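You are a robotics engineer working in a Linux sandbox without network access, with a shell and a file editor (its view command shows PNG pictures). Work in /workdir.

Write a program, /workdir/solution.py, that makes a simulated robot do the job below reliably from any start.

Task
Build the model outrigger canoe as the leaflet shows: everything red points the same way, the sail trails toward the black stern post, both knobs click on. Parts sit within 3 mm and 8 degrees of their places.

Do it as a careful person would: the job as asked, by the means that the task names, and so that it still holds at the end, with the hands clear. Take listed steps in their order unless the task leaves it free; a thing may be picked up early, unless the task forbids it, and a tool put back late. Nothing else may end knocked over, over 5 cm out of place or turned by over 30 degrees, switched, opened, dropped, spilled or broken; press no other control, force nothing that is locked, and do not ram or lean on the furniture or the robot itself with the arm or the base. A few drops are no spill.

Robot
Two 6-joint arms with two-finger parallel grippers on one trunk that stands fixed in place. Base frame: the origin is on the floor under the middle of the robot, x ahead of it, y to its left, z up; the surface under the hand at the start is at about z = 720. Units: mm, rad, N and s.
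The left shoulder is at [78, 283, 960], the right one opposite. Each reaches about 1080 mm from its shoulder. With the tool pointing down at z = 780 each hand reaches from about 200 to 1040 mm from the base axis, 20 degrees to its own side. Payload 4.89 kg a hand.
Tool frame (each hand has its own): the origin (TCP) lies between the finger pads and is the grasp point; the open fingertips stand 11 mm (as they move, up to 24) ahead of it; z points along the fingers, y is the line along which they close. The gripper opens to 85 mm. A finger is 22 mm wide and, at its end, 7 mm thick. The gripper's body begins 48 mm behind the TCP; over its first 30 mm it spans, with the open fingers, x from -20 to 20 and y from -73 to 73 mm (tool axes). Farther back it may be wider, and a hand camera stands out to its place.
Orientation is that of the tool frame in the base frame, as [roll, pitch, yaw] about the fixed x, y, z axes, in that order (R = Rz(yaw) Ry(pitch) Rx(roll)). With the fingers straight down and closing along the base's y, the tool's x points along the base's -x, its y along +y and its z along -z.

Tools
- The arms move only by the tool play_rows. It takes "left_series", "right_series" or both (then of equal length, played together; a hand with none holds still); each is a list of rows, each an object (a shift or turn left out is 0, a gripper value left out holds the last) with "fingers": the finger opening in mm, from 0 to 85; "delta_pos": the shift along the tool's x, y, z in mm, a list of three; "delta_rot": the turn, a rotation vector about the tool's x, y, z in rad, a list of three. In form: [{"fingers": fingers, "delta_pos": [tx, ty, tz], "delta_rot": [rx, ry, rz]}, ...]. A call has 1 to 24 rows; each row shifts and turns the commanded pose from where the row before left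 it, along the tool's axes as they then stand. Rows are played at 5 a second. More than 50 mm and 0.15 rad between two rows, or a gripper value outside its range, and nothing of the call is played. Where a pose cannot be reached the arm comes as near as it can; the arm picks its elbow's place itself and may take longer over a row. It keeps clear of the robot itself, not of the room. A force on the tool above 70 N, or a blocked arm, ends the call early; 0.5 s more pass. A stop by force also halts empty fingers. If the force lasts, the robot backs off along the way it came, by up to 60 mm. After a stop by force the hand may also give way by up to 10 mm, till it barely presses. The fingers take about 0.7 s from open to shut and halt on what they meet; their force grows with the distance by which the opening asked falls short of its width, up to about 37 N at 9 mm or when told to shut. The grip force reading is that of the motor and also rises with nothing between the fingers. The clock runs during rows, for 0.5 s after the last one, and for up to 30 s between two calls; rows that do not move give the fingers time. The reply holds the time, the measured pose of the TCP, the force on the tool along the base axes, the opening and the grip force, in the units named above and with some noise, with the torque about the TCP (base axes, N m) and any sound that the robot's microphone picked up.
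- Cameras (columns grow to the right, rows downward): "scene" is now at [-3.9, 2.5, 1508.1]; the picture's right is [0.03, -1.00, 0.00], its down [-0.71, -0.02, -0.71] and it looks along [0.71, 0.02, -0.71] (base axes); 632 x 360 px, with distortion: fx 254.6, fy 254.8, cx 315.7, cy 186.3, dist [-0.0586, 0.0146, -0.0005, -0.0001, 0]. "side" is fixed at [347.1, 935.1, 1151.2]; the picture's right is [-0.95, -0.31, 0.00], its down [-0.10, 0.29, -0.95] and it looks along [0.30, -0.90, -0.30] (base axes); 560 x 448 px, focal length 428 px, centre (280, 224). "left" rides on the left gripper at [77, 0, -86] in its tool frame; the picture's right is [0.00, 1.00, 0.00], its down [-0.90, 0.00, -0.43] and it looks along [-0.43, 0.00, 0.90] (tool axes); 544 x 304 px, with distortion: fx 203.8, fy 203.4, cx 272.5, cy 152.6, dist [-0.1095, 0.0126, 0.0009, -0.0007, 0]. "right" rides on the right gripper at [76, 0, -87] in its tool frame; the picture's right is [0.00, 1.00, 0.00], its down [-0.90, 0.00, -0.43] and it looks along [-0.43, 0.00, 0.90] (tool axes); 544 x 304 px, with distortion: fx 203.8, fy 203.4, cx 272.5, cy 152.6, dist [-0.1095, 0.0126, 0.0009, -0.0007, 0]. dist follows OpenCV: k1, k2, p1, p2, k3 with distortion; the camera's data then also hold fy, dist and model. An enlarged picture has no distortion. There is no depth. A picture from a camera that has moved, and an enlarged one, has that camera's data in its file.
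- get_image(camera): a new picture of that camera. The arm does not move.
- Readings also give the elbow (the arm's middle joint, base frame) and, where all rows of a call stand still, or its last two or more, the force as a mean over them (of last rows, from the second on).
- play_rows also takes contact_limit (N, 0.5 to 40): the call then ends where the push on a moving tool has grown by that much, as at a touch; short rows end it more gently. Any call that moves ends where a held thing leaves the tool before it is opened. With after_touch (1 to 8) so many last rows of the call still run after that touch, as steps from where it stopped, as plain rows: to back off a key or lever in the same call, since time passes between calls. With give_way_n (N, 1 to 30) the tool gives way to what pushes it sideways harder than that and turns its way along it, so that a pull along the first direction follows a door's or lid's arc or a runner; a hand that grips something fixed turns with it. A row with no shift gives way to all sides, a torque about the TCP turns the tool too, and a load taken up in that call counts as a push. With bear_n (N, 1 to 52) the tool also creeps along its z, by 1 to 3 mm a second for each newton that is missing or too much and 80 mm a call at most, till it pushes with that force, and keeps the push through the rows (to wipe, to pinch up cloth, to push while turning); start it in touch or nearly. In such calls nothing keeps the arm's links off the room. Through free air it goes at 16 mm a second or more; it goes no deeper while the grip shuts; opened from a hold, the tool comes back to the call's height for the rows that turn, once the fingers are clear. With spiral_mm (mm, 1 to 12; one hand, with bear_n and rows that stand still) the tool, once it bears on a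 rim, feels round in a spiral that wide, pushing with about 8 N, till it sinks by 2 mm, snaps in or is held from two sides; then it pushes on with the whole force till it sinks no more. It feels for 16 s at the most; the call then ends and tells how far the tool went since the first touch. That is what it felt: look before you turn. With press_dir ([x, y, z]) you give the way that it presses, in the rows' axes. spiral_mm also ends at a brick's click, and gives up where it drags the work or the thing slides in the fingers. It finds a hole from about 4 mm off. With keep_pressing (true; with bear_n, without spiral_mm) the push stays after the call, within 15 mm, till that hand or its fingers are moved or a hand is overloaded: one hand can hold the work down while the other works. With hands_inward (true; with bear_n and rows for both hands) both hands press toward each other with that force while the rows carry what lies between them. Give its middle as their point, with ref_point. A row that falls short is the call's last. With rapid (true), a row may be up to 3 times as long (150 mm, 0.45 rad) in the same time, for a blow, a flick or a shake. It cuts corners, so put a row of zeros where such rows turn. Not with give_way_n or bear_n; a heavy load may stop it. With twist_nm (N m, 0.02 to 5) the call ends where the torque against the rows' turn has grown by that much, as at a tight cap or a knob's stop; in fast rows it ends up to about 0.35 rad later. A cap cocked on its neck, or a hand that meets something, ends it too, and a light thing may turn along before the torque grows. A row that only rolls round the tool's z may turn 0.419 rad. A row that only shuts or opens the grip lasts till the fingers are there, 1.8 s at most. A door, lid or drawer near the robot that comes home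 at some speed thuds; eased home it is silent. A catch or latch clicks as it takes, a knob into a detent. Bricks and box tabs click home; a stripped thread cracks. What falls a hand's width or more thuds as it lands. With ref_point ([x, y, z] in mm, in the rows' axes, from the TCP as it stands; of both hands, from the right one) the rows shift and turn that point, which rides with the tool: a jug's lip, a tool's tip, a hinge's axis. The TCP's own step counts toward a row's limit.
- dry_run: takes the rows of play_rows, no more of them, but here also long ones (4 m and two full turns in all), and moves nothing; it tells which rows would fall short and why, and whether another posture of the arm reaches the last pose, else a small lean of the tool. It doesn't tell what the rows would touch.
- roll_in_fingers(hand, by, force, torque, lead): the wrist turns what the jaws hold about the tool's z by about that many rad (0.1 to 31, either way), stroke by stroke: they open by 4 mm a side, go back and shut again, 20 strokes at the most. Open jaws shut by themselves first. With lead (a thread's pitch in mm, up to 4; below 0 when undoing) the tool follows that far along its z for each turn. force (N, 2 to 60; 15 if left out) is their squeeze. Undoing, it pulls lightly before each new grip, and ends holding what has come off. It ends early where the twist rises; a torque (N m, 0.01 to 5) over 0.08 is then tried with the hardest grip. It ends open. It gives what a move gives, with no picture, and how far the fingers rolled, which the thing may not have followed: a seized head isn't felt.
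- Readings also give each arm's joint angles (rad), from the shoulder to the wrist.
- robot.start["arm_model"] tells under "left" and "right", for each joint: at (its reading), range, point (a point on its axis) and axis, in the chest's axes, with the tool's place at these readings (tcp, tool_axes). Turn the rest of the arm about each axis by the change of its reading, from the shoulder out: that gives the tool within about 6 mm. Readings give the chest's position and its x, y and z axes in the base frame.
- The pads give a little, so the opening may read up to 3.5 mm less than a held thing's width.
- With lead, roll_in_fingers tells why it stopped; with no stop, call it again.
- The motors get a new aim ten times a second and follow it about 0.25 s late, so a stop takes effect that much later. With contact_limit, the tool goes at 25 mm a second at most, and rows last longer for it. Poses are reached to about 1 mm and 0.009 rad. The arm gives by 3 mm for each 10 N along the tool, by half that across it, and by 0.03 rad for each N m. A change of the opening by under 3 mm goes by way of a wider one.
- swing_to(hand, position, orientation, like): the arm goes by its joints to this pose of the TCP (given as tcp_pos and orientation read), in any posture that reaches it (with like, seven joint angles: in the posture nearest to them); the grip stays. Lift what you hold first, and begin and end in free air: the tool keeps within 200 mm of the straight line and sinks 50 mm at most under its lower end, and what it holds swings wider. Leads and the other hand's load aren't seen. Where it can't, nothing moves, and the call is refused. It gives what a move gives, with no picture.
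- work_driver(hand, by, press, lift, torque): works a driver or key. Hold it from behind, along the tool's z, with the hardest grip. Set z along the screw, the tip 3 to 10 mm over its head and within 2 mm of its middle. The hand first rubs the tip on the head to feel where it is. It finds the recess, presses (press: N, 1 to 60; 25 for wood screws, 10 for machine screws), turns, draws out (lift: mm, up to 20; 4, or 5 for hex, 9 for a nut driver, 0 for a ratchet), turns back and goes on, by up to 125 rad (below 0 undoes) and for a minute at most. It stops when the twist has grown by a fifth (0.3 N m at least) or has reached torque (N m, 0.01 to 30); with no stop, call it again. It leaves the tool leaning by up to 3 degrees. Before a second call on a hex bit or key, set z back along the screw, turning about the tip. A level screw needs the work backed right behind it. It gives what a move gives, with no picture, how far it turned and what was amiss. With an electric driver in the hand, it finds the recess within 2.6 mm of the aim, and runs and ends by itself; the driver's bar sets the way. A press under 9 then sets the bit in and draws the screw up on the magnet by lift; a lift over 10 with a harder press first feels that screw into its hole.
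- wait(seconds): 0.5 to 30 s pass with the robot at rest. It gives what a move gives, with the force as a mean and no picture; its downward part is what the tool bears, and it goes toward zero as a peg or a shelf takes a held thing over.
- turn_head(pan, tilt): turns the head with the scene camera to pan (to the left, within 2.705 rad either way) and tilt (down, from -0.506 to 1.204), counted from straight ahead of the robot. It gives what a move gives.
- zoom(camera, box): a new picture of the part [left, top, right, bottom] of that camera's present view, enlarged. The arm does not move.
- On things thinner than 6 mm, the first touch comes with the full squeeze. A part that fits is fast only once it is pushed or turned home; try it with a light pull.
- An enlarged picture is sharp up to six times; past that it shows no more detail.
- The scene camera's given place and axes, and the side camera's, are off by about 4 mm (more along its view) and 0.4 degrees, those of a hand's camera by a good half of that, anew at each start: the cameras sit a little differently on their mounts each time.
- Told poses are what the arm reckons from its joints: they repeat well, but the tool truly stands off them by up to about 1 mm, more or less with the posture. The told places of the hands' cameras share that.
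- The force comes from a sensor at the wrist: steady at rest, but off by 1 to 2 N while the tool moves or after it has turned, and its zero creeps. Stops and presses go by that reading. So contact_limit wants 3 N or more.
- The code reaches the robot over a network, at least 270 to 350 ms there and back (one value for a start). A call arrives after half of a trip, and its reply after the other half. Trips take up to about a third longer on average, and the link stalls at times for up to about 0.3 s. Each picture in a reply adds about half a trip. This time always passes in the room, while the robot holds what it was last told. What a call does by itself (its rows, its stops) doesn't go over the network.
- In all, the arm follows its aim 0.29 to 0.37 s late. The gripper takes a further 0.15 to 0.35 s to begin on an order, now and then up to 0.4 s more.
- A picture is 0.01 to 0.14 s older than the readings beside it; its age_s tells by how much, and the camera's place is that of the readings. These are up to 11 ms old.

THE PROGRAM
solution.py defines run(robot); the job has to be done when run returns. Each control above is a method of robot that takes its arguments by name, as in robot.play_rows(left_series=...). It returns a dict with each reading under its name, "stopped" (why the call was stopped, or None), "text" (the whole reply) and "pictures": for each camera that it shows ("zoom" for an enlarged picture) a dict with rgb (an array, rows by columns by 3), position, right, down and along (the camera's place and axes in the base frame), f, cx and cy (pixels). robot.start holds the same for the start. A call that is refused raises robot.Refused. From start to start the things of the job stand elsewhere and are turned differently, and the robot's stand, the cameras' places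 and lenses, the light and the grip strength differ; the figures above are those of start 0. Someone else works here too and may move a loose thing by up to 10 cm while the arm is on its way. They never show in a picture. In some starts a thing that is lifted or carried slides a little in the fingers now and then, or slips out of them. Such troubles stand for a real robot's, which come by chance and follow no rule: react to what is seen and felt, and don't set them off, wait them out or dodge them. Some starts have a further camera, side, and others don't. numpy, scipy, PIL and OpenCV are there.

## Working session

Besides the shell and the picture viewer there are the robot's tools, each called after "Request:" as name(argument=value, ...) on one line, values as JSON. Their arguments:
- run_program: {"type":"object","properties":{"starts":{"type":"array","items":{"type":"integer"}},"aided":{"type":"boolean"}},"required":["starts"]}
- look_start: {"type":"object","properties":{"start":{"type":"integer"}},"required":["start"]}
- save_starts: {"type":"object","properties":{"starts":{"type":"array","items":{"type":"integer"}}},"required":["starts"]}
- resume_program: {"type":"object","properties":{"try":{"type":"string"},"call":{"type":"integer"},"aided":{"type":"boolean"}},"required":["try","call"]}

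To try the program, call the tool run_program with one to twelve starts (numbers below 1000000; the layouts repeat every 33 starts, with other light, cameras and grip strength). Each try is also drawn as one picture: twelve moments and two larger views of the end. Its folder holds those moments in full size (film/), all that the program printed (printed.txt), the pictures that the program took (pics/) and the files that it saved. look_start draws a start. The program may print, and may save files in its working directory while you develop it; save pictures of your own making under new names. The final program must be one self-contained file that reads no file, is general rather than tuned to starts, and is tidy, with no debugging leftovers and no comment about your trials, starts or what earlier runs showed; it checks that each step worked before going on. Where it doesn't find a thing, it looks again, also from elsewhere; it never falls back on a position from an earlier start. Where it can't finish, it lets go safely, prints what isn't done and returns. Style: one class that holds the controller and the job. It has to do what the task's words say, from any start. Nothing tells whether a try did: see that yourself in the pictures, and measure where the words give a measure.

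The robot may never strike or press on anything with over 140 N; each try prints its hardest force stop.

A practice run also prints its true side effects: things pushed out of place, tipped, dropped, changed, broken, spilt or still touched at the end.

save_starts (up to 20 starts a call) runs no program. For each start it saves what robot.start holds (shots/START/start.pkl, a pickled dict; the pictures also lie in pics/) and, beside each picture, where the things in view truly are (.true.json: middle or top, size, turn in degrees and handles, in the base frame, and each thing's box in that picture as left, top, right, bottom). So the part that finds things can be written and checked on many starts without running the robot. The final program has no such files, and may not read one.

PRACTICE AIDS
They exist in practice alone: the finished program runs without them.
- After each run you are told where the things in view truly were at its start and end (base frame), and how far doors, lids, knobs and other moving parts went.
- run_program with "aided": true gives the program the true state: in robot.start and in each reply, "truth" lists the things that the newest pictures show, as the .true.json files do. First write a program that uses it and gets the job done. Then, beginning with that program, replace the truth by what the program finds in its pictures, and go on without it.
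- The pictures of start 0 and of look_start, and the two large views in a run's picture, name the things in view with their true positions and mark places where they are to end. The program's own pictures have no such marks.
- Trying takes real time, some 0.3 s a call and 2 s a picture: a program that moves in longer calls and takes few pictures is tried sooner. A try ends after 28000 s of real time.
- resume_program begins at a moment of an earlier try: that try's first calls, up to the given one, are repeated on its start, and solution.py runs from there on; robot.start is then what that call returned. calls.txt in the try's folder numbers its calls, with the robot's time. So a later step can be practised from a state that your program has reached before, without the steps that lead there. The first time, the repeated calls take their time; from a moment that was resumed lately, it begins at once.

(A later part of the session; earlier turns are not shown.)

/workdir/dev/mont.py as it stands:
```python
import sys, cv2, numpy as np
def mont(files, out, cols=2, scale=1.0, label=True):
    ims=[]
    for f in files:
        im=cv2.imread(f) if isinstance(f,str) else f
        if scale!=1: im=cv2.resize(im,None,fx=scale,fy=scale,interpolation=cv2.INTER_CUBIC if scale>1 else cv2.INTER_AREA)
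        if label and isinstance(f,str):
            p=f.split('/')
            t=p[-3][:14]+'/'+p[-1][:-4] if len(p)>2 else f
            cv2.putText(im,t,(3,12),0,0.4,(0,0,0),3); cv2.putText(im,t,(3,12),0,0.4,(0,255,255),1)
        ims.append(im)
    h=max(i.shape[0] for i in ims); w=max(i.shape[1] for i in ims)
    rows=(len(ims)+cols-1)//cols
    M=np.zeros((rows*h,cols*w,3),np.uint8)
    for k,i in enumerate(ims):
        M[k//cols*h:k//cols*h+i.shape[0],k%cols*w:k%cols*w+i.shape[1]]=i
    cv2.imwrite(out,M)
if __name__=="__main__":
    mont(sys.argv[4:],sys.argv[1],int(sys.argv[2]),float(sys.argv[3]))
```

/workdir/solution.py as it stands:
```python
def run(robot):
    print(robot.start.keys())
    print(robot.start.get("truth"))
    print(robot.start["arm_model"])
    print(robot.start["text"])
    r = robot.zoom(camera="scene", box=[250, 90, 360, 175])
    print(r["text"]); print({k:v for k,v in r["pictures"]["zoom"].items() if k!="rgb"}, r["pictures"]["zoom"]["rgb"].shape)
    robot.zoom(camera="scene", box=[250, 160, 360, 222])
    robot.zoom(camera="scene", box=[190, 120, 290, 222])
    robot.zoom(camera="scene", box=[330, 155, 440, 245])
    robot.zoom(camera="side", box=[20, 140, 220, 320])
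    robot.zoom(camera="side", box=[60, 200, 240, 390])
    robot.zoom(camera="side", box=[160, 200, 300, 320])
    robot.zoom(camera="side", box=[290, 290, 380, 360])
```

View /tmp/m.png

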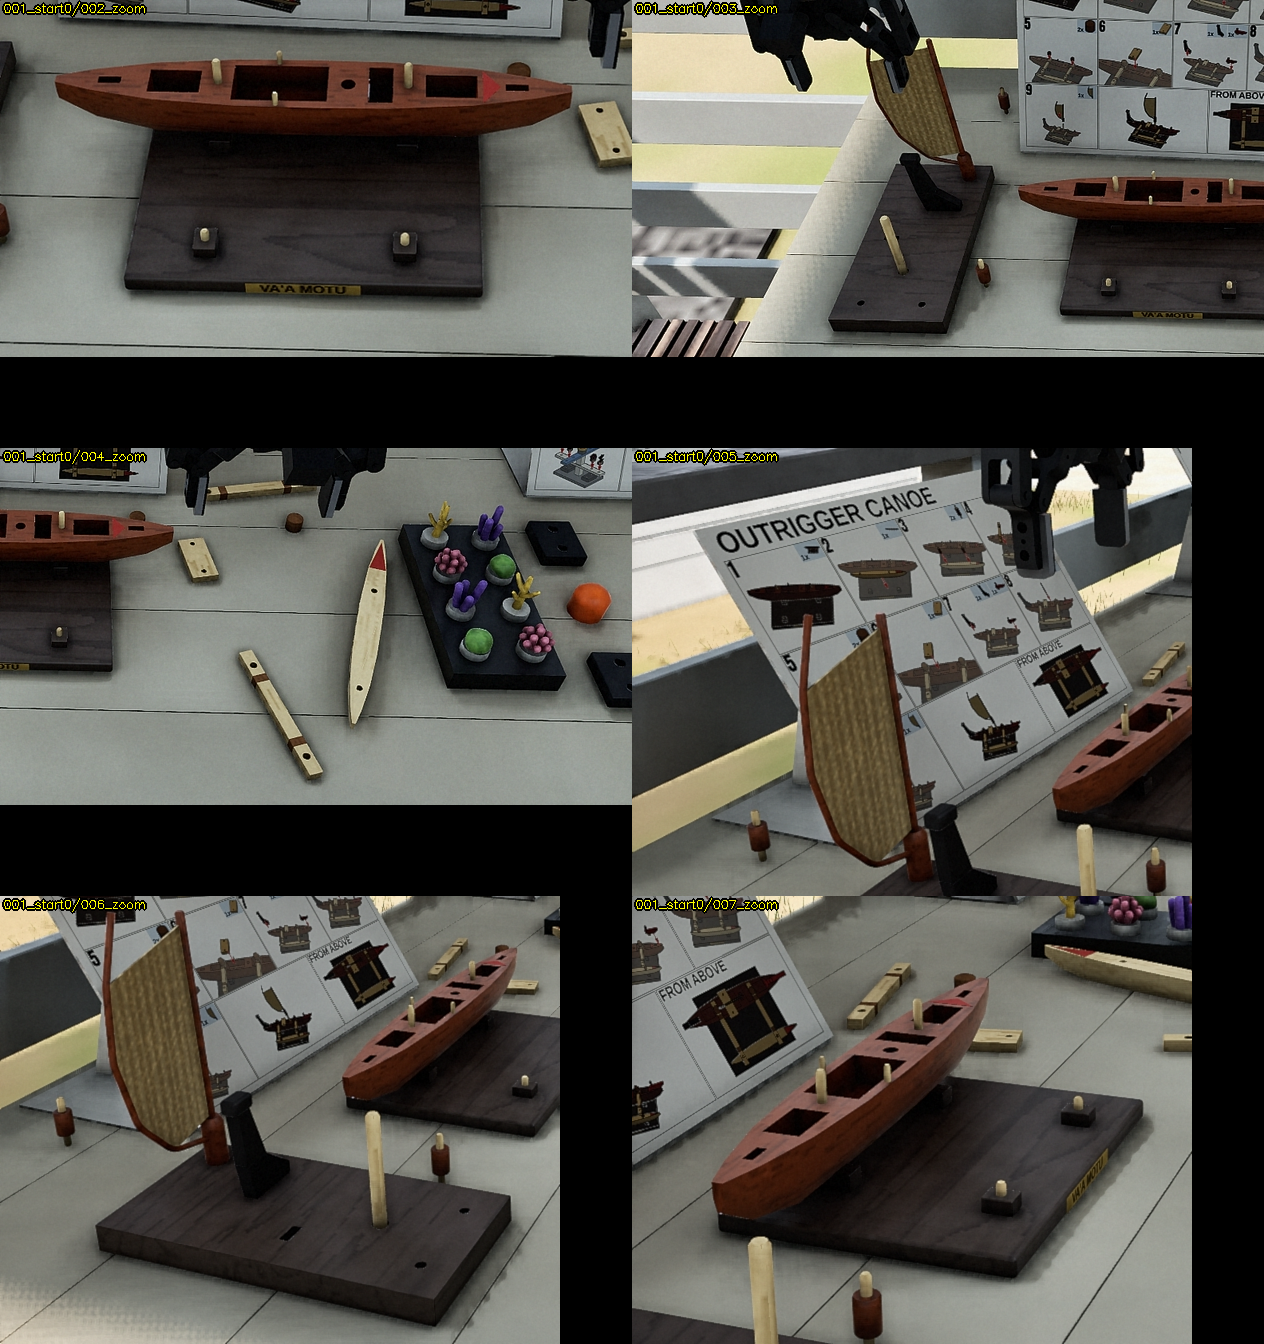

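```bash
cd /workdir; cat > dev/lay.py <<'EOF'
import json,glob,pickle,sys
for s in range(20):
    th={}
    L=[]
    for f in sorted(glob.glob(f'shots/{s}/pics/*.true.json')):
        for t in json.load(open(f))['things']:
            k=(t['name'],tuple(t['centre']))
            if k not in th: th[k]=t
    st=pickle.load(open(f'shots/{s}/start.pkl','rb'))
    print('==',s,list(st['pictures']),st['left_tcp_pos'],st['right_tcp_pos'],st['chest position'],st['head pan, tilt'])
    print('; '.join(f"{t['name'].replace('canoe ','').replace('outrigger ','')} {[int(c) for c in t['centre']]} y{int(t['yaw'])}"+(f" t{t['tilt']}" if t['tilt'] else '') for t in th.values()))
EOF
python3 dev/lay.py; python3 dev/mont.py /tmp/m.png 3 1 shots/{1,2,3,4,5,6,7,8,9,10,11,12}/pics/000_scene.png
```

```text
== 0 ['scene', 'right', 'left', 'side'] [686.0, 368.9, 1016.5] [541.4, -144.3, 1040.7] [0.0, -0.0, 959.9] [0.03, 0.787]
float [696, -321, 731] y-18; strut [1023, 332, 743] y-69; boom [928, -233, 725] y-170; strut [684, 289, 743] y-62; boom [592, -215, 725] y-72; seat [804, -155, 724] y102; prow board [473, 249, 726] y79 t89; stern post [795, 370, 779] y-90; mast [685, 385, 777] y-90; sail [855, 388, 855] y-90 t2; boom knob [865, -88, 728] y19; boom knob [867, -272, 728] y-44; parts block [745, 385, 746] y-90; hull [735, 70, 764] y-90; green coral [659, -417, 749] y-90; purple coral [713, -418, 757] y-90
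== 1 ['scene', 'right', 'left', 'side'] [640.3, 360.7, 1062.6] [540.4, -149.3, 1003.6] [0.2, 0.0, 959.9] [0.086, 0.745]
float [931, -310, 731] y-158; boom [625, -165, 725] y100; strut [611, -46, 743] y175; boom [639, -286, 725] y105; seat [750, -176, 724] y-141; prow board [534, 316, 726] y42 t89; stern post [816, 354, 779] y-81; mast [705, 352, 777] y-81; sail [873, 382, 855] y-81 t2; boom knob [816, -206, 728] y84; boom knob [870, -22, 728] y68; parts block [765, 361, 746] y-81; green coral [659, -417, 749] y-90; hull [735, 70, 764] y-90; purple coral [713, -418, 757] y-90; pink coral [659, -473, 753] y-90
== 2 ['scene', 'right', 'left', 'side'] [656.4, 442.0, 1084.3] [553.9, -85.7, 1067.4] [-0.0, 0.1, 960.0] [0.087, 0.808]
float [593, -327, 731] y-9; strut [487, 472, 743] y-52; boom [544, -166, 725] y86; strut [780, 485, 727] y-8 t90; boom [616, -249, 725] y-74; seat [759, -204, 724] y-13; prow board [524, 360, 726] y-118 t89; stern post [765, 356, 779] y-97; mast [658, 384, 777] y-97; sail [827, 366, 855] y-97 t2; boom knob [874, -222, 728] y14; boom knob [914, -205, 728] y-104; parts block [717, 377, 746] y-97; hull [685, 70, 764] y-90
== 3 ['scene', 'right', 'left', 'side'] [654.1, 410.5, 1081.1] [621.5, -229.4, 1093.9] [0.0, 0.0, 960.0] [0.033, 0.754]
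float [1046, -343, 731] y113; strut [1006, 300, 743] y-121; boom [597, -180, 725] y-91; strut [625, 61, 743] y-116; boom [755, -309, 725] y88; seat [858, -234, 724] y92; prow board [547, 241, 726] y124 t89; stern post [845, 320, 779] y-90; mast [735, 335, 777] y-90; sail [905, 338, 855] y-90 t2; boom knob [914, -129, 728] y-136; boom knob [861, -309, 728] y106; parts block [795, 335, 746] y-90; green coral [709, -467, 749] y-90; purple coral [763, -468, 757] y-90
== 4 ['scene', 'right', 'left', 'side'] [655.8, 189.9, 1038.7] [570.9, -211.0, 1092.8] [-0.1, 0.0, 959.9] [-0.091, 0.756]
float [837, -491, 731] y-1; strut [960, 116, 743] y113; boom [561, -223, 725] y-11; strut [909, 279, 743] y-7; boom [726, -389, 725] y-124; seat [844, -383, 724] y134; prow board [978, 34, 726] y92 t89; stern post [805, 161, 779] y-93; mast [696, 181, 777] y-93; sail [866, 176, 855] y-93 t2; boom knob [958, -185, 728] y-64; boom knob [728, -557, 728] y102; parts block [756, 178, 746] y-93
== 5 ['scene', 'right', 'left', 'side'] [701.7, 321.3, 1034.6] [639.6, -200.1, 1080.8] [0.1, 0.1, 960.2] [0.044, 0.724]
float [1038, -429, 731] y14; strut [708, -51, 743] y-38; boom [635, -117, 725] y158; strut [679, 72, 743] y-91; boom [673, -290, 725] y34; seat [812, -323, 724] y-150; prow board [908, 196, 726] y1 t89; stern post [831, 299, 779] y-85; mast [720, 303, 777] y-85; sail [889, 323, 855] y-84 t2; boom knob [1054, -337, 728] y114; boom knob [918, -293, 728] y-56; parts block [780, 309, 746] y-85; hull [835, -30, 764] y-90
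== 6 ['scene', 'right', 'left', 'side'] [647.7, 462.9, 1099.3] [599.1, -157.3, 1032.9] [-0.1, -0.1, 959.9] [0.059, 0.78]
float [777, -344, 731] y5; strut [810, 446, 743] y-93; boom [599, -78, 725] y166; strut [463, 271, 743] y-32; boom [707, -237, 725] y119; seat [868, -83, 724] y12; prow board [692, 421, 726] y0 t89; stern post [801, 319, 779] y-90; mast [691, 334, 777] y-90; sail [861, 337, 855] y-90 t2; boom knob [634, -402, 728] y-6; boom knob [764, -396, 728] y-144; hull [735, 20, 764] y-90; parts block [751, 334, 746] y-90; green coral [659, -467, 749] y-90; purple coral [713, -468, 757] y-90
== 7 ['scene', 'right', 'left', 'side'] [657.0, 460.4, 1112.6] [653.6, -247.4, 1062.3] [0.0, -0.1, 960.1] [0.026, 0.778]
float [733, -384, 731] y174; strut [578, 141, 743] y-46; boom [620, -287, 725] y-88; strut [726, 405, 743] y-168; boom [690, -322, 725] y91; seat [844, -304, 724] y-179; prow board [994, 286, 726] y-92 t89; stern post [795, 270, 779] y-90; mast [685, 285, 777] y-90; sail [855, 288, 855] y-90 t2; boom knob [713, -443, 728] y-44; boom knob [523, -154, 728] y-172; hull [735, -30, 764] y-90; green coral [659, -517, 749] y-90; purple coral [713, -518, 757] y-90; pink coral [767, -517, 753] y-40
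== 8 ['scene', 'right', 'left', 'side'] [513.6, 223.9, 1013.2] [545.0, -130.5, 1051.8] [-0.1, -0.0, 959.9] [0.049, 0.766]
float [934, -411, 731] y-159; strut [510, 257, 743] y-101; boom [732, -391, 725] y168; strut [599, 164, 743] y165; boom [580, -229, 725] y16; seat [885, -285, 724] y-101; prow board [778, 404, 726] y-126 t89; stern post [801, 260, 779] y-86; mast [691, 268, 777] y-86; sail [860, 281, 855] y-86 t2; boom knob [886, -159, 728] y29; boom knob [662, -278, 728] y116; parts block [751, 271, 746] y-86; hull [735, -30, 764] y-90
== 9 ['scene', 'right', 'left', 'side'] [597.0, 489.2, 1055.8] [540.3, -149.8, 1083.9] [-0.0, -0.1, 960.0] [0.098, 0.773]
float [685, -350, 731] y-6; strut [550, 265, 743] y-97; boom [620, -199, 725] y90; strut [910, 255, 743] y144; boom [651, -290, 725] y-89; seat [780, -264, 724] y175; prow board [493, 419, 726] y39 t89; stern post [756, 352, 779] y-97; mast [648, 380, 777] y-97; sail [817, 364, 855] y-96 t2; boom knob [914, -271, 728] y152; boom knob [727, -227, 728] y27; parts block [708, 373, 746] y-97; hull [685, 20, 764] y-90
== 10 ['scene', 'right', 'left', 'side'] [585.2, 378.3, 1005.1] [545.4, -131.8, 1006.1] [0.0, -0.2, 960.0] [-0.147, 0.873]
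float [572, -428, 731] y9; strut [559, 267, 743] y109; boom [699, -301, 725] y-88; strut [517, 185, 743] y-65; boom [564, -251, 725] y-87; seat [522, -151, 724] y81; prow board [480, 260, 726] y-5 t89; stern post [814, 319, 779] y-83; mast [703, 322, 777] y-83; sail [872, 344, 855] y-83 t2; boom knob [843, -438, 728] y135; boom knob [833, -208, 728] y-96; hull [685, -30, 764] y-90; parts block [763, 329, 746] y-83
== 11 ['scene', 'right', 'left', 'side'] [584.8, 239.2, 1063.8] [660.3, -222.1, 1004.8] [0.0, 0.1, 960.0] [-0.178, 0.845]
float [661, -498, 731] y-175; strut [750, 102, 743] y-127; boom [631, -364, 725] y-88; strut [558, 315, 743] y-31; boom [606, -409, 725] y-81; seat [518, -177, 724] y-3; prow board [560, 270, 726] y-5 t89; stern post [825, 220, 779] y-87; mast [714, 229, 777] y-87; sail [884, 242, 855] y-87 t2; boom knob [859, -251, 728] y1; boom knob [870, -206, 728] y34; hull [735, -130, 764] y-90; parts block [774, 232, 746] y-87; leaflet [1028, -145, 853] y-90
== 12 ['scene', 'right', 'left', 'side'] [713.5, 376.1, 1021.1] [530.2, -182.0, 1030.2] [0.0, -0.0, 959.9] [0.031, 0.829]
float [655, -419, 731] y169; strut [634, 399, 743] y114; boom [535, -190, 725] y-124; strut [843, 227, 743] y120; boom [940, -355, 725] y17; seat [876, -355, 724] y-172; prow board [773, 212, 726] y10 t89; stern post [682, 279, 779] y-88; mast [571, 289, 777] y-88; sail [741, 300, 855] y-88 t2; boom knob [815, -288, 728] y63; boom knob [865, 6, 728] y32; parts block [631, 292, 746] y-88; hull [735, -30, 764] y-90
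== 13 ['scene', 'right', 'left', 'side'] [684.3, 386.4, 1071.8] [605.5, -222.1, 1112.6] [0.1, 0.1, 960.0] [-0.103, 0.824]
float [736, -481, 731] y-7; strut [833, 110, 743] y-49; boom [417, -207, 725] y24; strut [705, 135, 743] y-153; boom [507, -416, 725] y-49; seat [766, -368, 724] y-26; prow board [493, 348, 726] y-60 t89; stern post [824, 238, 779] y-104; mast [721, 280, 777] y-104; sail [887, 241, 855] y-104 t2; boom knob [902, -443, 728] y160; boom knob [847, -180, 728] y-140; parts block [780, 265, 746] y-104; hull [685, -80, 764] y-90
== 14 ['scene', 'right', 'left', 'side'] [588.1, 350.1, 1101.2] [597.1, -170.2, 1081.0] [-0.1, -0.0, 960.0] [0.024, 0.735]
float [748, -353, 731] y-1; strut [593, 271, 727] y-168 t90; boom [813, -209, 725] y-86; strut [658, 150, 743] y-77; boom [869, -270, 725] y105; seat [1041, -283, 724] y-12; prow board [869, 294, 734] y-149 t22; stern post [746, 344, 779] y-90; mast [636, 359, 777] y-90; sail [806, 362, 855] y-90 t2; boom knob [975, -358, 728] y-109; boom knob [653, -423, 728] y-10; parts block [696, 359, 746] y-90; hull [785, 20, 764] y-90
== 15 ['scene', 'right', 'left', 'side'] [704.0, 323.9, 1019.1] [547.7, -121.4, 1112.4] [0.0, -0.1, 960.1] [-0.002, 0.768]
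float [753, -328, 731] y-1; strut [584, 130, 743] y-76; boom [669, -156, 725] y95; strut [597, -23, 743] y-87; boom [869, 25, 725] y-9; seat [1075, -226, 724] y-16; prow board [916, 424, 726] y-110 t89; stern post [751, 345, 779] y-88; mast [641, 356, 777] y-88; sail [810, 366, 855] y-88 t2; boom knob [573, -265, 728] y38; boom knob [928, -173, 728] y-1; parts block [701, 358, 746] y-88; hull [735, 70, 764] y-90; leaflet [1018, 89, 853] y-89
== 16 ['scene', 'right', 'left', 'side'] [615.4, 339.0, 1055.4] [541.8, -143.6, 1080.6] [-0.1, 0.1, 959.9] [-0.038, 0.78]
float [745, -442, 731] y8; strut [752, 390, 743] y-74; boom [590, -294, 725] y-70; boom [643, -375, 725] y95; seat [880, -141, 724] y21; prow board [670, 389, 726] y96 t89; stern post [795, 270, 779] y-90; mast [685, 285, 777] y-90; sail [855, 288, 855] y-90 t2; boom knob [923, -250, 728] y-52; boom knob [714, -256, 728] y115; parts block [745, 285, 746] y-90; hull [735, -30, 764] y-90
== 17 ['scene', 'right', 'left', 'side'] [535.9, 405.3, 1031.4] [600.2, -148.7, 1014.4] [0.0, -0.1, 960.1] [0.017, 0.78]
float [822, -394, 731] y-174; strut [810, 187, 743] y51; boom [720, -232, 725] y-60; strut [522, 208, 743] y-28; boom [810, -54, 725] y-174; seat [550, -385, 724] y16; prow board [625, 446, 726] y-158 t89; stern post [785, 337, 779] y-91; mast [675, 354, 777] y-91; sail [846, 354, 855] y-91 t2; boom knob [765, -319, 728] y43; boom knob [835, -336, 728] y-120; hull [685, 20, 764] y-90; parts block [735, 353, 746] y-91; green coral [609, -467, 749] y-90; purple coral [663, -468, 757] y-90
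== 18 ['scene', 'right', 'left', 'side'] [554.0, 318.2, 1030.2] [539.5, -152.1, 1041.3] [-0.2, 0.1, 960.0] [0.084, 0.775]
float [741, -337, 731] y-2; strut [962, 427, 743] y-100; boom [740, -240, 725] y-90; strut [567, 363, 743] y140; boom [552, -217, 725] y-107; seat [827, -285, 724] y100; prow board [599, 241, 726] y112 t89; stern post [851, 289, 779] y-96; mast [743, 315, 777] y-96; sail [912, 301, 855] y-96 t2; boom knob [955, -308, 728] y155; boom knob [623, -134, 728] y79; parts block [802, 309, 746] y-96; hull [785, 20, 764] y-90
== 19 ['scene', 'right', 'left', 'side'] [620.6, 467.1, 1112.5] [548.7, -114.5, 1094.8] [-0.2, -0.0, 959.9] [0.347, 0.6]
float [856, -253, 731] y-5; strut [651, 432, 743] y74; boom [723, -173, 725] y-93; strut [1044, 383, 743] y-155; boom [601, 0, 725] y11; seat [851, -327, 724] y-87; prow board [585, 268, 726] y-7 t89; stern post [890, 370, 779] y-86; mast [779, 377, 777] y-86; sail [948, 392, 855] y-86 t2; boom knob [965, -87, 728] y-76; boom knob [834, -194, 728] y180; parts block [839, 381, 746] y-86
```

View /tmp/m.png

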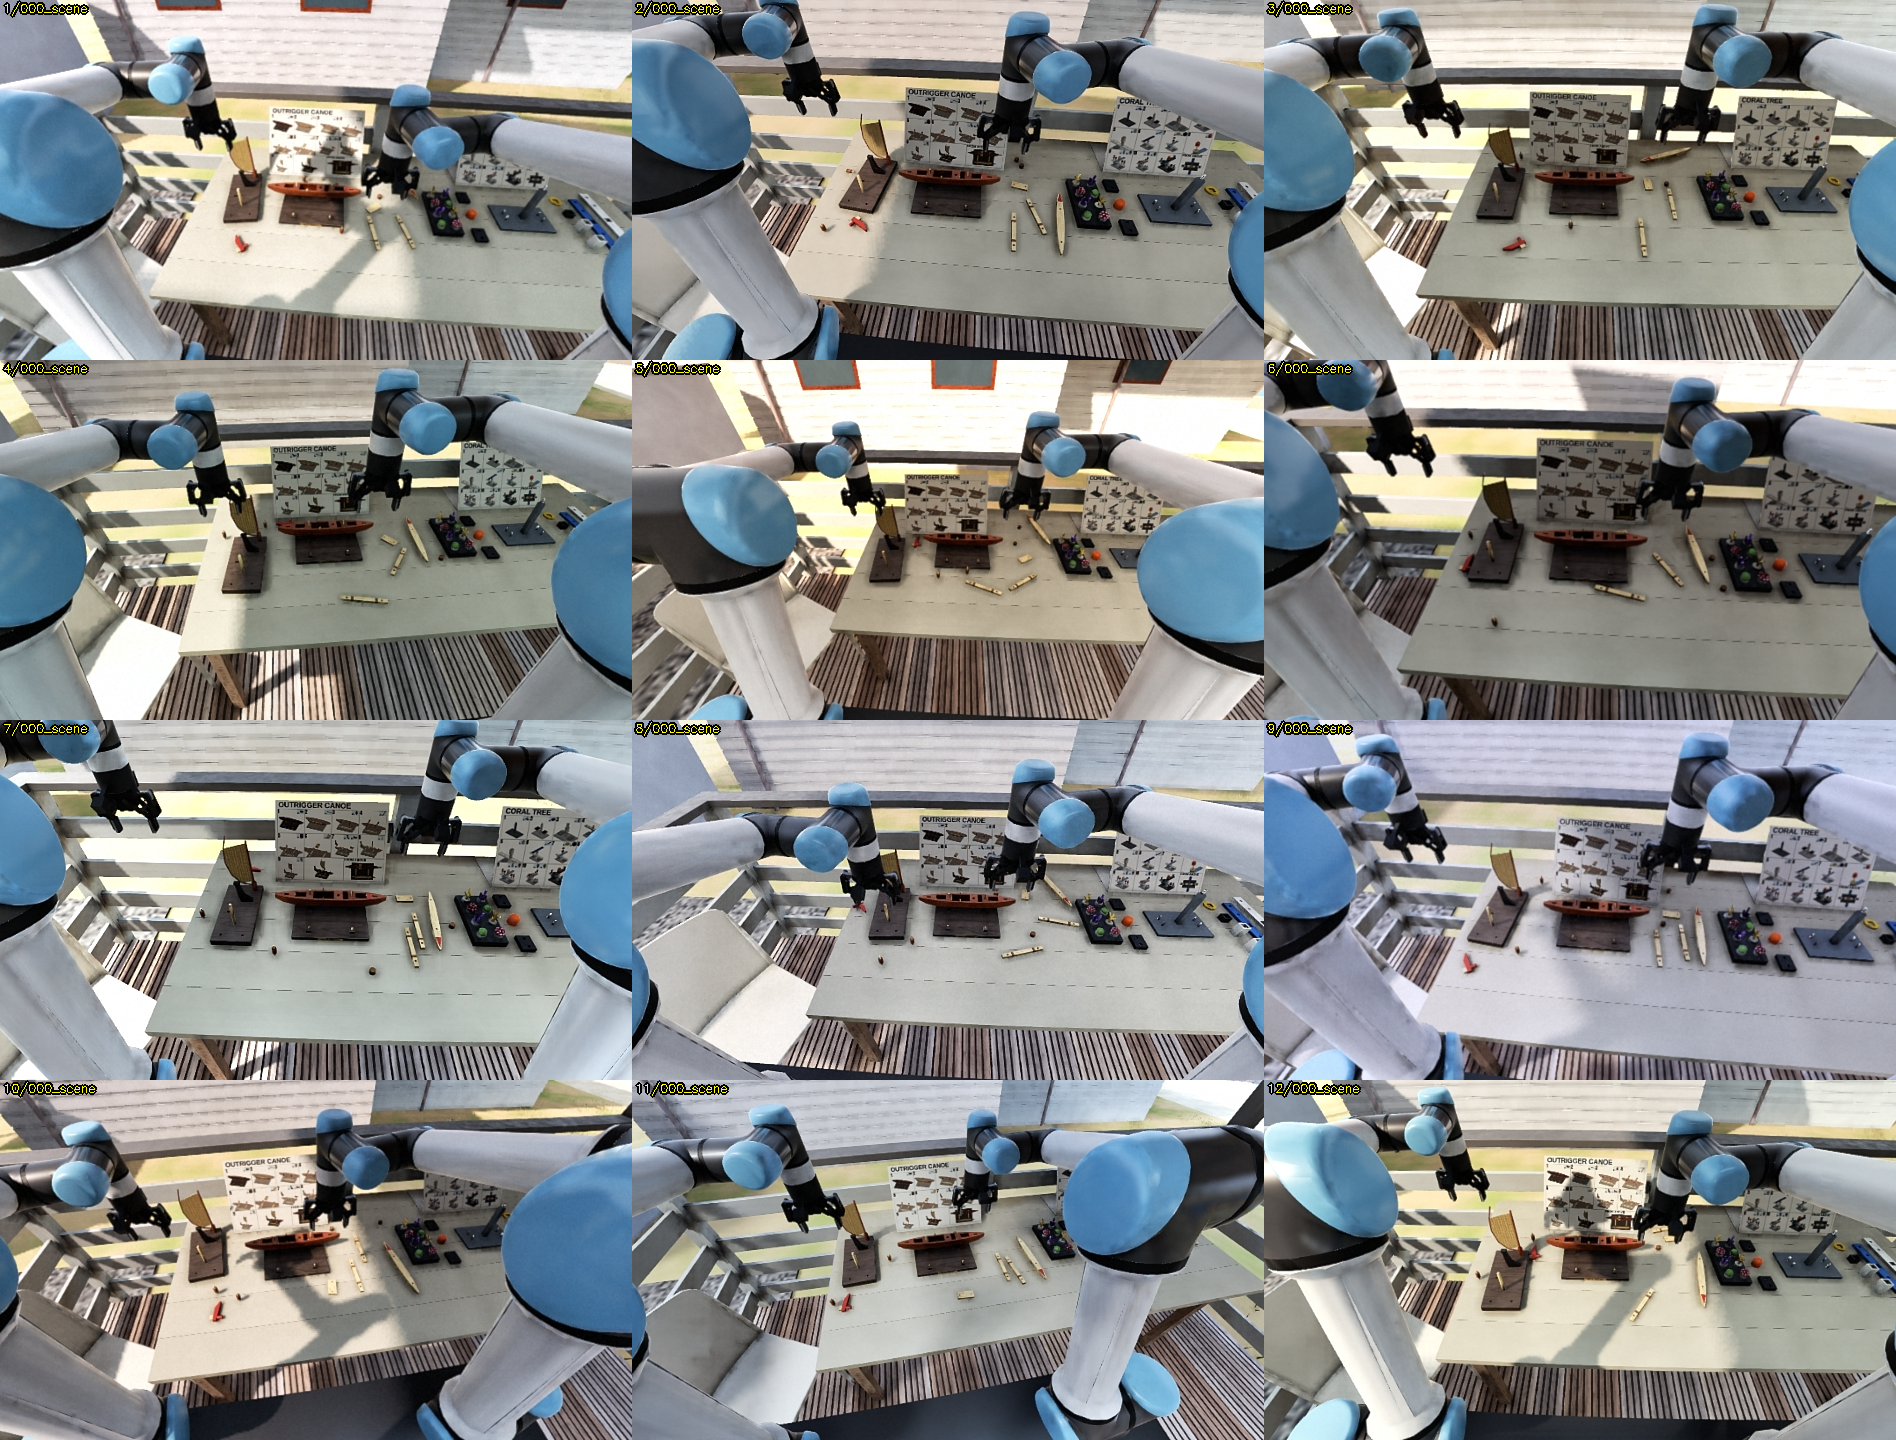

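```bash
cd /workdir; cat > dev/base0.py <<'EOF'
import numpy as np, cv2, time, os, pickle
from scipy.spatial.transform import Rotation as Rot
def down(yaw=0.0, tilt=0.0):
    return Rot.from_euler("z", yaw).as_matrix() @ np.diag([-1.0, 1, -1]) @ Rot.from_euler("y", tilt).as_matrix()
class B:
    def __init__(s, robot):
        s.r = robot; s.st = robot.start; s.log=[]; s.n=0
    def pose(s, h):
        return np.array(s.st[h+"_tcp_pos"], float), Rot.from_euler("xyz", s.st[h+"_orientation"]).as_matrix()
    def call(s, name, **kw):
        t=time.time()
        r = getattr(s.r, name)(**kw); s.n+=1
        if "left_tcp_pos" in r: s.st = r
        s.log.append((s.n,name,{k:v for k,v in r.items() if k not in("pictures",)}))
        return r
    def move(s, h, p, R=None, fingers=None, step=40, **kw):
        p0, R0 = s.pose(h)
        R = R0 if R is None else R
        p = np.array(p, float)
        rv = Rot.from_matrix(R0.T @ R).as_rotvec()
        n = int(max(1, np.ceil(np.linalg.norm(p-p0)/step), np.ceil(np.linalg.norm(rv)/0.14)))
        rows = []
        for i in range(n):
            Ri = R0 @ Rot.from_rotvec(rv*i/n).as_matrix()
            row = {"delta_pos": (Ri.T @ (p-p0)/n).tolist(), "delta_rot": (rv/n).tolist()}
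            if fingers is not None: row["fingers"] = fingers
            rows.append(row)
        for i in range(0, n, 24):
            r = s.call("play_rows", **{h+"_series": rows[i:i+24]}, **kw)
            if r["stopped"]: print("stopped", r["stopped"]); break
        p1, R1 = s.pose(h)
        print(s.n, "move", h, p.round(1), "err", (p1-p).round(2), Rot.from_matrix(R.T@R1).as_rotvec().round(4), "F", r[h+"_contact_force"], "w", r[h+"_grip_width"], list(r["pictures"]))
        return r
    def zoom_at(s, h, P, k):
        p, R = s.pose(h)
        c = p + R @ np.array([76.5, 0, -86.5])
        d = R.T @ (np.array(P, float) - c)
        x, y, z = d[1], -0.9026*d[0]-0.4305*d[2], -0.4305*d[0]+0.9026*d[2]
        pic = s.r.start["pictures"][h]
        x /= z; y /= z; r2 = x*x+y*y; k1,k2 = pic["dist"][:2]
        g = 1+k1*r2+k2*r2*r2
        u, v = pic["cx"]+pic["f"]*x*g, pic["cy"]+pic["fy"]*y*g
        w, hh = 544/k/2, 304/k/2
        u = np.clip(u, w, 544-w); v = np.clip(v, hh, 304-hh)
        r = s.call("zoom", camera=h, box=[float(u-w), float(v-hh), float(u+w), float(v+hh)])
        print(s.n, "zoom", r["text"], r["pictures"]["zoom"]["rgb"].shape, r["pictures"]["zoom"]["f"])
        return r
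EOF
cat dev/base0.py > solution.py; cat >> solution.py <<'EOF'
def run(robot):
    b = B(robot); t0=time.time()
    print(os.getcwd(), os.listdir("."))
    r = b.move("right", [800, 70, 1000], down(0, 0.0))
    print(r["text"])
    b.call("get_image", camera="right")
    for y in (190, 110, 30, -50):
        for x,z in ((1020,930),(985,860),(950,790)):
            pass
    R = down(0, -0.5); print(R)
    b.move("right", [800, 70, 960], R)
    b.call("get_image", camera="right")
    print(time.time()-t0)
    b.move("right", [760, 70, 900], down())
    b.call("get_image", camera="right")
    for y in (-80, 0, 70, 140, 220):
        b.zoom_at("right", [790, y, 785], 3)
    b.move("left", [473, 249, 800], down())
    b.zoom_at("left", [473,249,726], 3)
    b.move("left", [550, 249, 800], down())
    b.zoom_at("left", [473,249,726], 3)
    b.call("get_image", camera="left")
    print(time.time()-t0)
EOF
```

```text
(no output)
```

Request:
run_program(starts=[0], aided=true)

```text
start 0: the program ran to its end; ended at 17 s after 16 calls; force stops 0; side effects: none; picture: runs/003_start0/film.png
truly, at the start (base frame, mm): outrigger float middle [696.0, -321.0, 731.0], turned -18.0 degrees; strut middle [1023.0, 332.0, 743.0], turned -69.0 degrees; boom middle [928.0, -233.0, 725.0], turned -170.0 degrees; strut middle [684.0, 289.0, 743.0], turned -62.0 degrees; boom middle [592.0, -215.0, 725.0], turned -72.0 degrees; canoe seat middle [804.0, -155.0, 724.0], turned 102.0 degrees; prow board middle [473.0, 249.0, 726.0], turned 79.0 degrees; stern post middle [795.0, 370.0, 779.0], turned -90.0 degrees; mast middle [685.0, 385.0, 777.0], turned -90.0 degrees; sail middle [855.0, 388.0, 855.0], turned -90.0 degrees; boom knob middle [865.0,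 -88.0, 728.0], turned 19.0 degrees; boom knob middle [867.0, -272.0, 728.0], turned -44.0 degrees; parts block middle [745.0, 385.0, 746.0], turned -90.0 degrees; canoe hull middle [735.0, 70.0, 764.0], turned -90.0 degrees; green coral middle [659.0, -417.0, 749.0], turned -90.0 degrees; purple coral middle [713.0, -418.0, 757.0], turned -90.0 degrees
truly, at the end (base frame, mm): outrigger float middle [696.0, -321.0, 731.0], turned -18.0 degrees; strut middle [1023.0, 332.0, 743.0], turned -69.0 degrees; boom middle [928.0, -233.0, 725.0], turned -170.0 degrees; strut middle [684.0, 289.0, 743.0], turned -62.0 degrees; boom middle [592.0, -215.0, 725.0], turned -72.0 degrees; canoe seat middle [804.0, -155.0, 724.0], turned 102.0 degrees; prow board middle [455.0, 168.0, 726.0], turned 66.0 degrees; stern post middle [795.0, 370.0, 779.0], turned -90.0 degrees; mast middle [685.0, 385.0, 777.0], turned -90.0 degrees; sail middle [855.0, 388.0, 855.0], turned -90.0 degrees; boom knob middle [865.0, -88.0, 728.0], turned 19.0 degrees; boom knob middle [867.0, -272.0, 728.0], turned -44.0 degrees; canoe hull middle [735.0, 70.0, 764.0], turned -90.0 degrees; parts block middle [745.0, 385.0, 746.0], turned -90.0 degrees; leaflet middle [1020.0, 81.0, 853.0], turned -92.0 degrees
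/workdir/runs/003_start0 ['.link', 'solution.py', 'printed.txt', 'pics']
1 move right [ 800.   70. 1000.] err [-7.6 -5.8  0.5] [-0.0016 -0.004   0.0006] F [-0.2, 0.0, -0.1] w 85.2 []
time_s: 2.8
left_tcp_pos: [686.4, 369.2, 1016.1]
left_orientation: [3.141, 0.0, 3.142]
left_contact_force: [-0.1, -0.7, 0.4]
left_ft_torque: [0.09, -0.01, 0.0]
left_grip_width: 85.2
left_gripper_force: 0.1
left_joint angles: [-0.134, 0.325, 0.0, 1.515, 1.841, 1.571, -0.134]
left_elbow: [195.0, 430.8, 1362.9]
right_tcp_pos: [792.4, 64.2, 1000.5]
right_orientation: [3.14, 0.004, 3.141]
right_contact_force: [-0.2, 0.0, -0.1]
right_ft_torque: [-0.01, -0.04, 0.01]
right_grip_width: 85.2
right_gripper_force: 0.0
right_joint angles: [0.431, 1.206, 0.0, 0.024, 1.234, 1.571, 0.431]
right_elbow: [417.9, -248.0, 1111.9]
right hand out of reach, approached as far as the arm can: row 9 (row 9: joint 3 at its end (1 is at the shoulder); short by 10.0 mm and 0.0 rad)
right joints allow a turn about the tool's z of: [2.618, -3.491]
chest position: [0.4, 0.1, 959.9]
chest axes: [[1.0, 0.0001, -0.0004], [-0.0001, 1.0, -0.0001], [0.0004, 0.0001, 1.0]]
head pan, tilt: [0.03, 0.787]
[[-0.87758256  0.          0.47942554]
 [ 0.          1.          0.        ]
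 [-0.47942554  0.         -0.87758256]]
3 move right [800.  70. 960.] err [-0.6 -0.6  1. ] [-0.0028  0.001   0.0014] F [-2.2, 0.3, 0.0] w 85.2 []
7.224432945251465
5 move right [760.  70. 900.] err [-0.6 -0.5  0. ] [-0.0004  0.002  -0.0016] F [0.2, -0.3, 1.0] w 85.2 []
7 zoom 2.49 times; it has an f, cx and cy of its own (307, 544, 3) 507.6
8 zoom 2.81 times; it has an f, cx and cy of its own (307, 544, 3) 572.5
9 zoom 2.91 times; it has an f, cx and cy of its own (307, 544, 3) 592.3
10 zoom 2.80 times; it has an f, cx and cy of its own (307, 544, 3) 570.4
11 zoom 2.46 times; it has an f, cx and cy of its own (307, 544, 3) 502.0
12 move left [473. 249. 800.] err [-0.1  0.8 -0.3] [-0.0016 -0.002  -0.0004] F [-0.7, -0.5, 0.2] w 85.2 []
13 zoom 2.91 times; it has an f, cx and cy of its own (307, 544, 3) 593.4
14 move left [550. 249. 800.] err [ 0.  -0.1 -0.7] [0.0006 0.003  0.0006] F [-0.6, -0.2, 0.3] w 85.2 []
15 zoom 2.67 times; it has an f, cx and cy of its own (307, 544, 3) 543.5
23.43506622314453
```

```bash
cd /workdir; ls runs/002_start0/pics
```

```text
ls: cannot access 'runs/002_start0/pics': No such file or directory
```

```bash
cd /workdir; ls runs/003_start0/pics/*.png; python3 dev/mont.py /tmp/m.png 3 1 runs/003_start0/pics/00[1-9]*.png runs/003_start0/pics/01*.png
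```

```text
runs/003_start0/pics/000_left.png
runs/003_start0/pics/000_right.png
runs/003_start0/pics/000_scene.png
runs/003_start0/pics/000_side.png
runs/003_start0/pics/002_right.png
runs/003_start0/pics/005_right.png
runs/003_start0/pics/007_right.png
runs/003_start0/pics/008_zoom.png
runs/003_start0/pics/009_zoom.png
runs/003_start0/pics/010_zoom.png
runs/003_start0/pics/011_zoom.png
runs/003_start0/pics/013_zoom.png
runs/003_start0/pics/015_zoom.png
runs/003_start0/pics/018_zoom.png
runs/003_start0/pics/019_left.png
```

View /tmp/m.png

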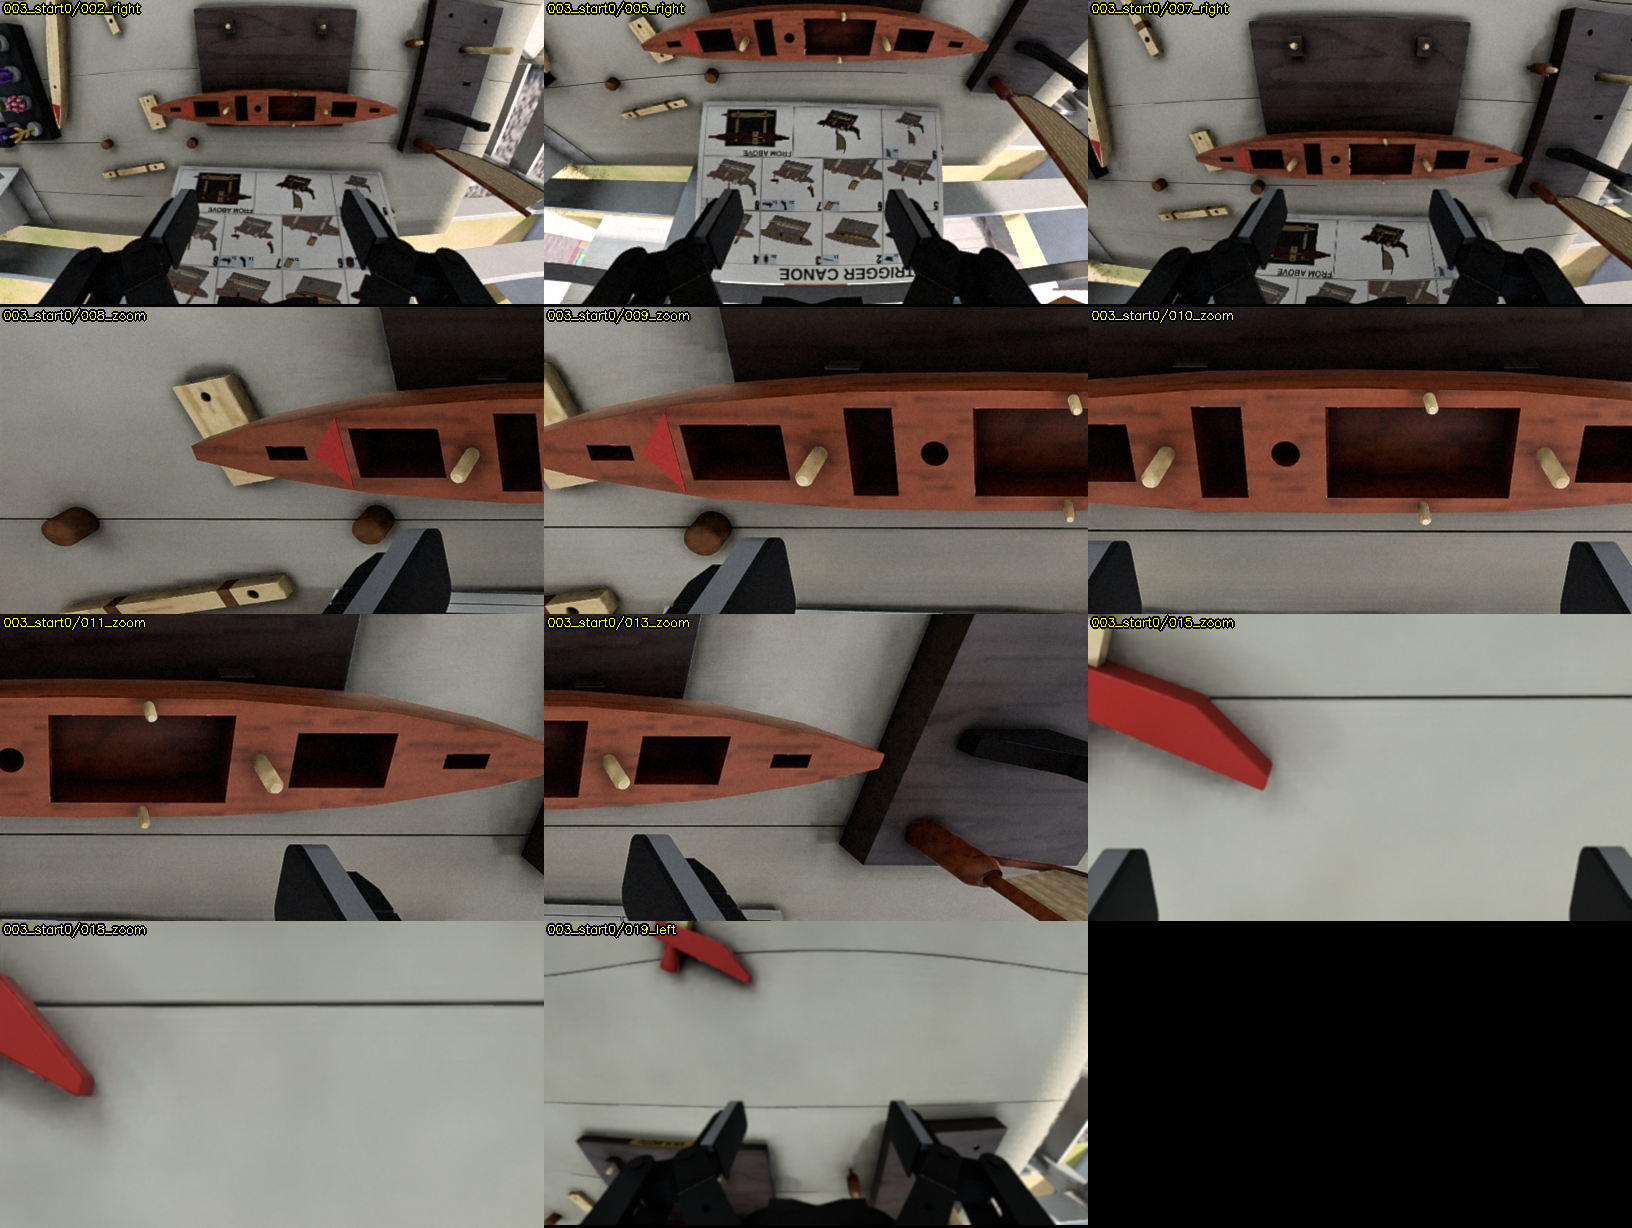

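```bash
cd /workdir; cat dev/base0.py > solution.py; cat >> solution.py <<'EOF'
def run(robot):
    b = B(robot); t0=time.time()
    b.move("left", [600, 450, 1050], down())
    b.move("right", [800, 70, 1040], down(0,-0.75))
    b.call("get_image", camera="right")
    for x,z in ((1040,905),(1000,835),(965,765)):
        for y in (190, 120, 40, -30):
            b.zoom_at("right", [x,y,z], 5)
EOF
sed -i 's/^        print(s.n, "zoom".*$//' solution.py dev/base0.py
```

```text
(no output)
```

Request:
run_program(starts=[0], aided=true)

```text
start 0: the program ran to its end; ended at 12 s after 15 calls; force stops 0; side effects: none; picture: runs/004_start0/film.png
truly, at the start (base frame, mm): outrigger float middle [696.0, -321.0, 731.0], turned -18.0 degrees; strut middle [1023.0, 332.0, 743.0], turned -69.0 degrees; boom middle [928.0, -233.0, 725.0], turned -170.0 degrees; strut middle [684.0, 289.0, 743.0], turned -62.0 degrees; boom middle [592.0, -215.0, 725.0], turned -72.0 degrees; canoe seat middle [804.0, -155.0, 724.0], turned 102.0 degrees; prow board middle [473.0, 249.0, 726.0], turned 79.0 degrees; stern post middle [795.0, 370.0, 779.0], turned -90.0 degrees; mast middle [685.0, 385.0, 777.0], turned -90.0 degrees; sail middle [855.0, 388.0, 855.0], turned -90.0 degrees; boom knob middle [865.0, -88.0, 728.0], turned 19.0 degrees; boom knob middle [867.0, -272.0, 728.0], turned -44.0 degrees; parts block middle [745.0, 385.0, 746.0], turned -90.0 degrees; canoe hull middle [735.0, 70.0, 764.0], turned -90.0 degrees; green coral middle [659.0, -417.0, 749.0], turned -90.0 degrees; purple coral middle [713.0, -418.0, 757.0], turned -90.0 degrees
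truly, at the end (base frame, mm): outrigger float middle [696.0, -321.0, 731.0], turned -18.0 degrees; strut middle [1023.0, 332.0, 743.0], turned -69.0 degrees; boom middle [928.0, -233.0, 725.0], turned -170.0 degrees; strut middle [684.0, 289.0, 743.0], turned -62.0 degrees; boom middle [592.0, -215.0, 725.0], turned -72.0 degrees; canoe seat middle [804.0, -155.0, 724.0], turned 102.0 degrees; prow board middle [473.0, 249.0, 726.0], turned 79.0 degrees; stern post middle [795.0, 370.0, 779.0], turned -90.0 degrees; mast middle [685.0, 385.0, 777.0], turned -90.0 degrees; sail middle [855.0, 388.0, 855.0], turned -90.0 degrees; boom knob middle [865.0, -88.0, 728.0], turned 19.0 degrees; boom knob middle [867.0, -272.0, 728.0], turned -44.0 degrees; canoe hull middle [735.0, 70.0, 764.0], turned -90.0 degrees; leaflet middle [1020.0, 81.0, 853.0], turned -92.0 degrees; parts block middle [745.0, 385.0, 746.0], turned -90.0 degrees
1 move left [ 600.  450. 1050.] err [-0.3  0.3  0.2] [ 0.0016 -0.004   0.0006] F [0.4, -0.8, 0.3] w 85.2 []
2 move right [ 800.   70. 1040.] err [-1.   0.4 -0.4] [0.0029 0.006  0.0048] F [-2.2, 0.2, 0.4] w 85.2 []
```

```bash
cd /workdir; d=$(ls -d runs/*|tail -1); python3 - <<EOF
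import sys,glob,cv2
sys.path.insert(0,'dev')
from mont import mont
fs=sorted(glob.glob('$d/pics/*zoom.png'))
mont([cv2.rotate(cv2.imread(f),cv2.ROTATE_180)[:,70:-70].copy() for f in fs],'/tmp/m.png',4,1.15)
EOF
```

```text
(no output)
```

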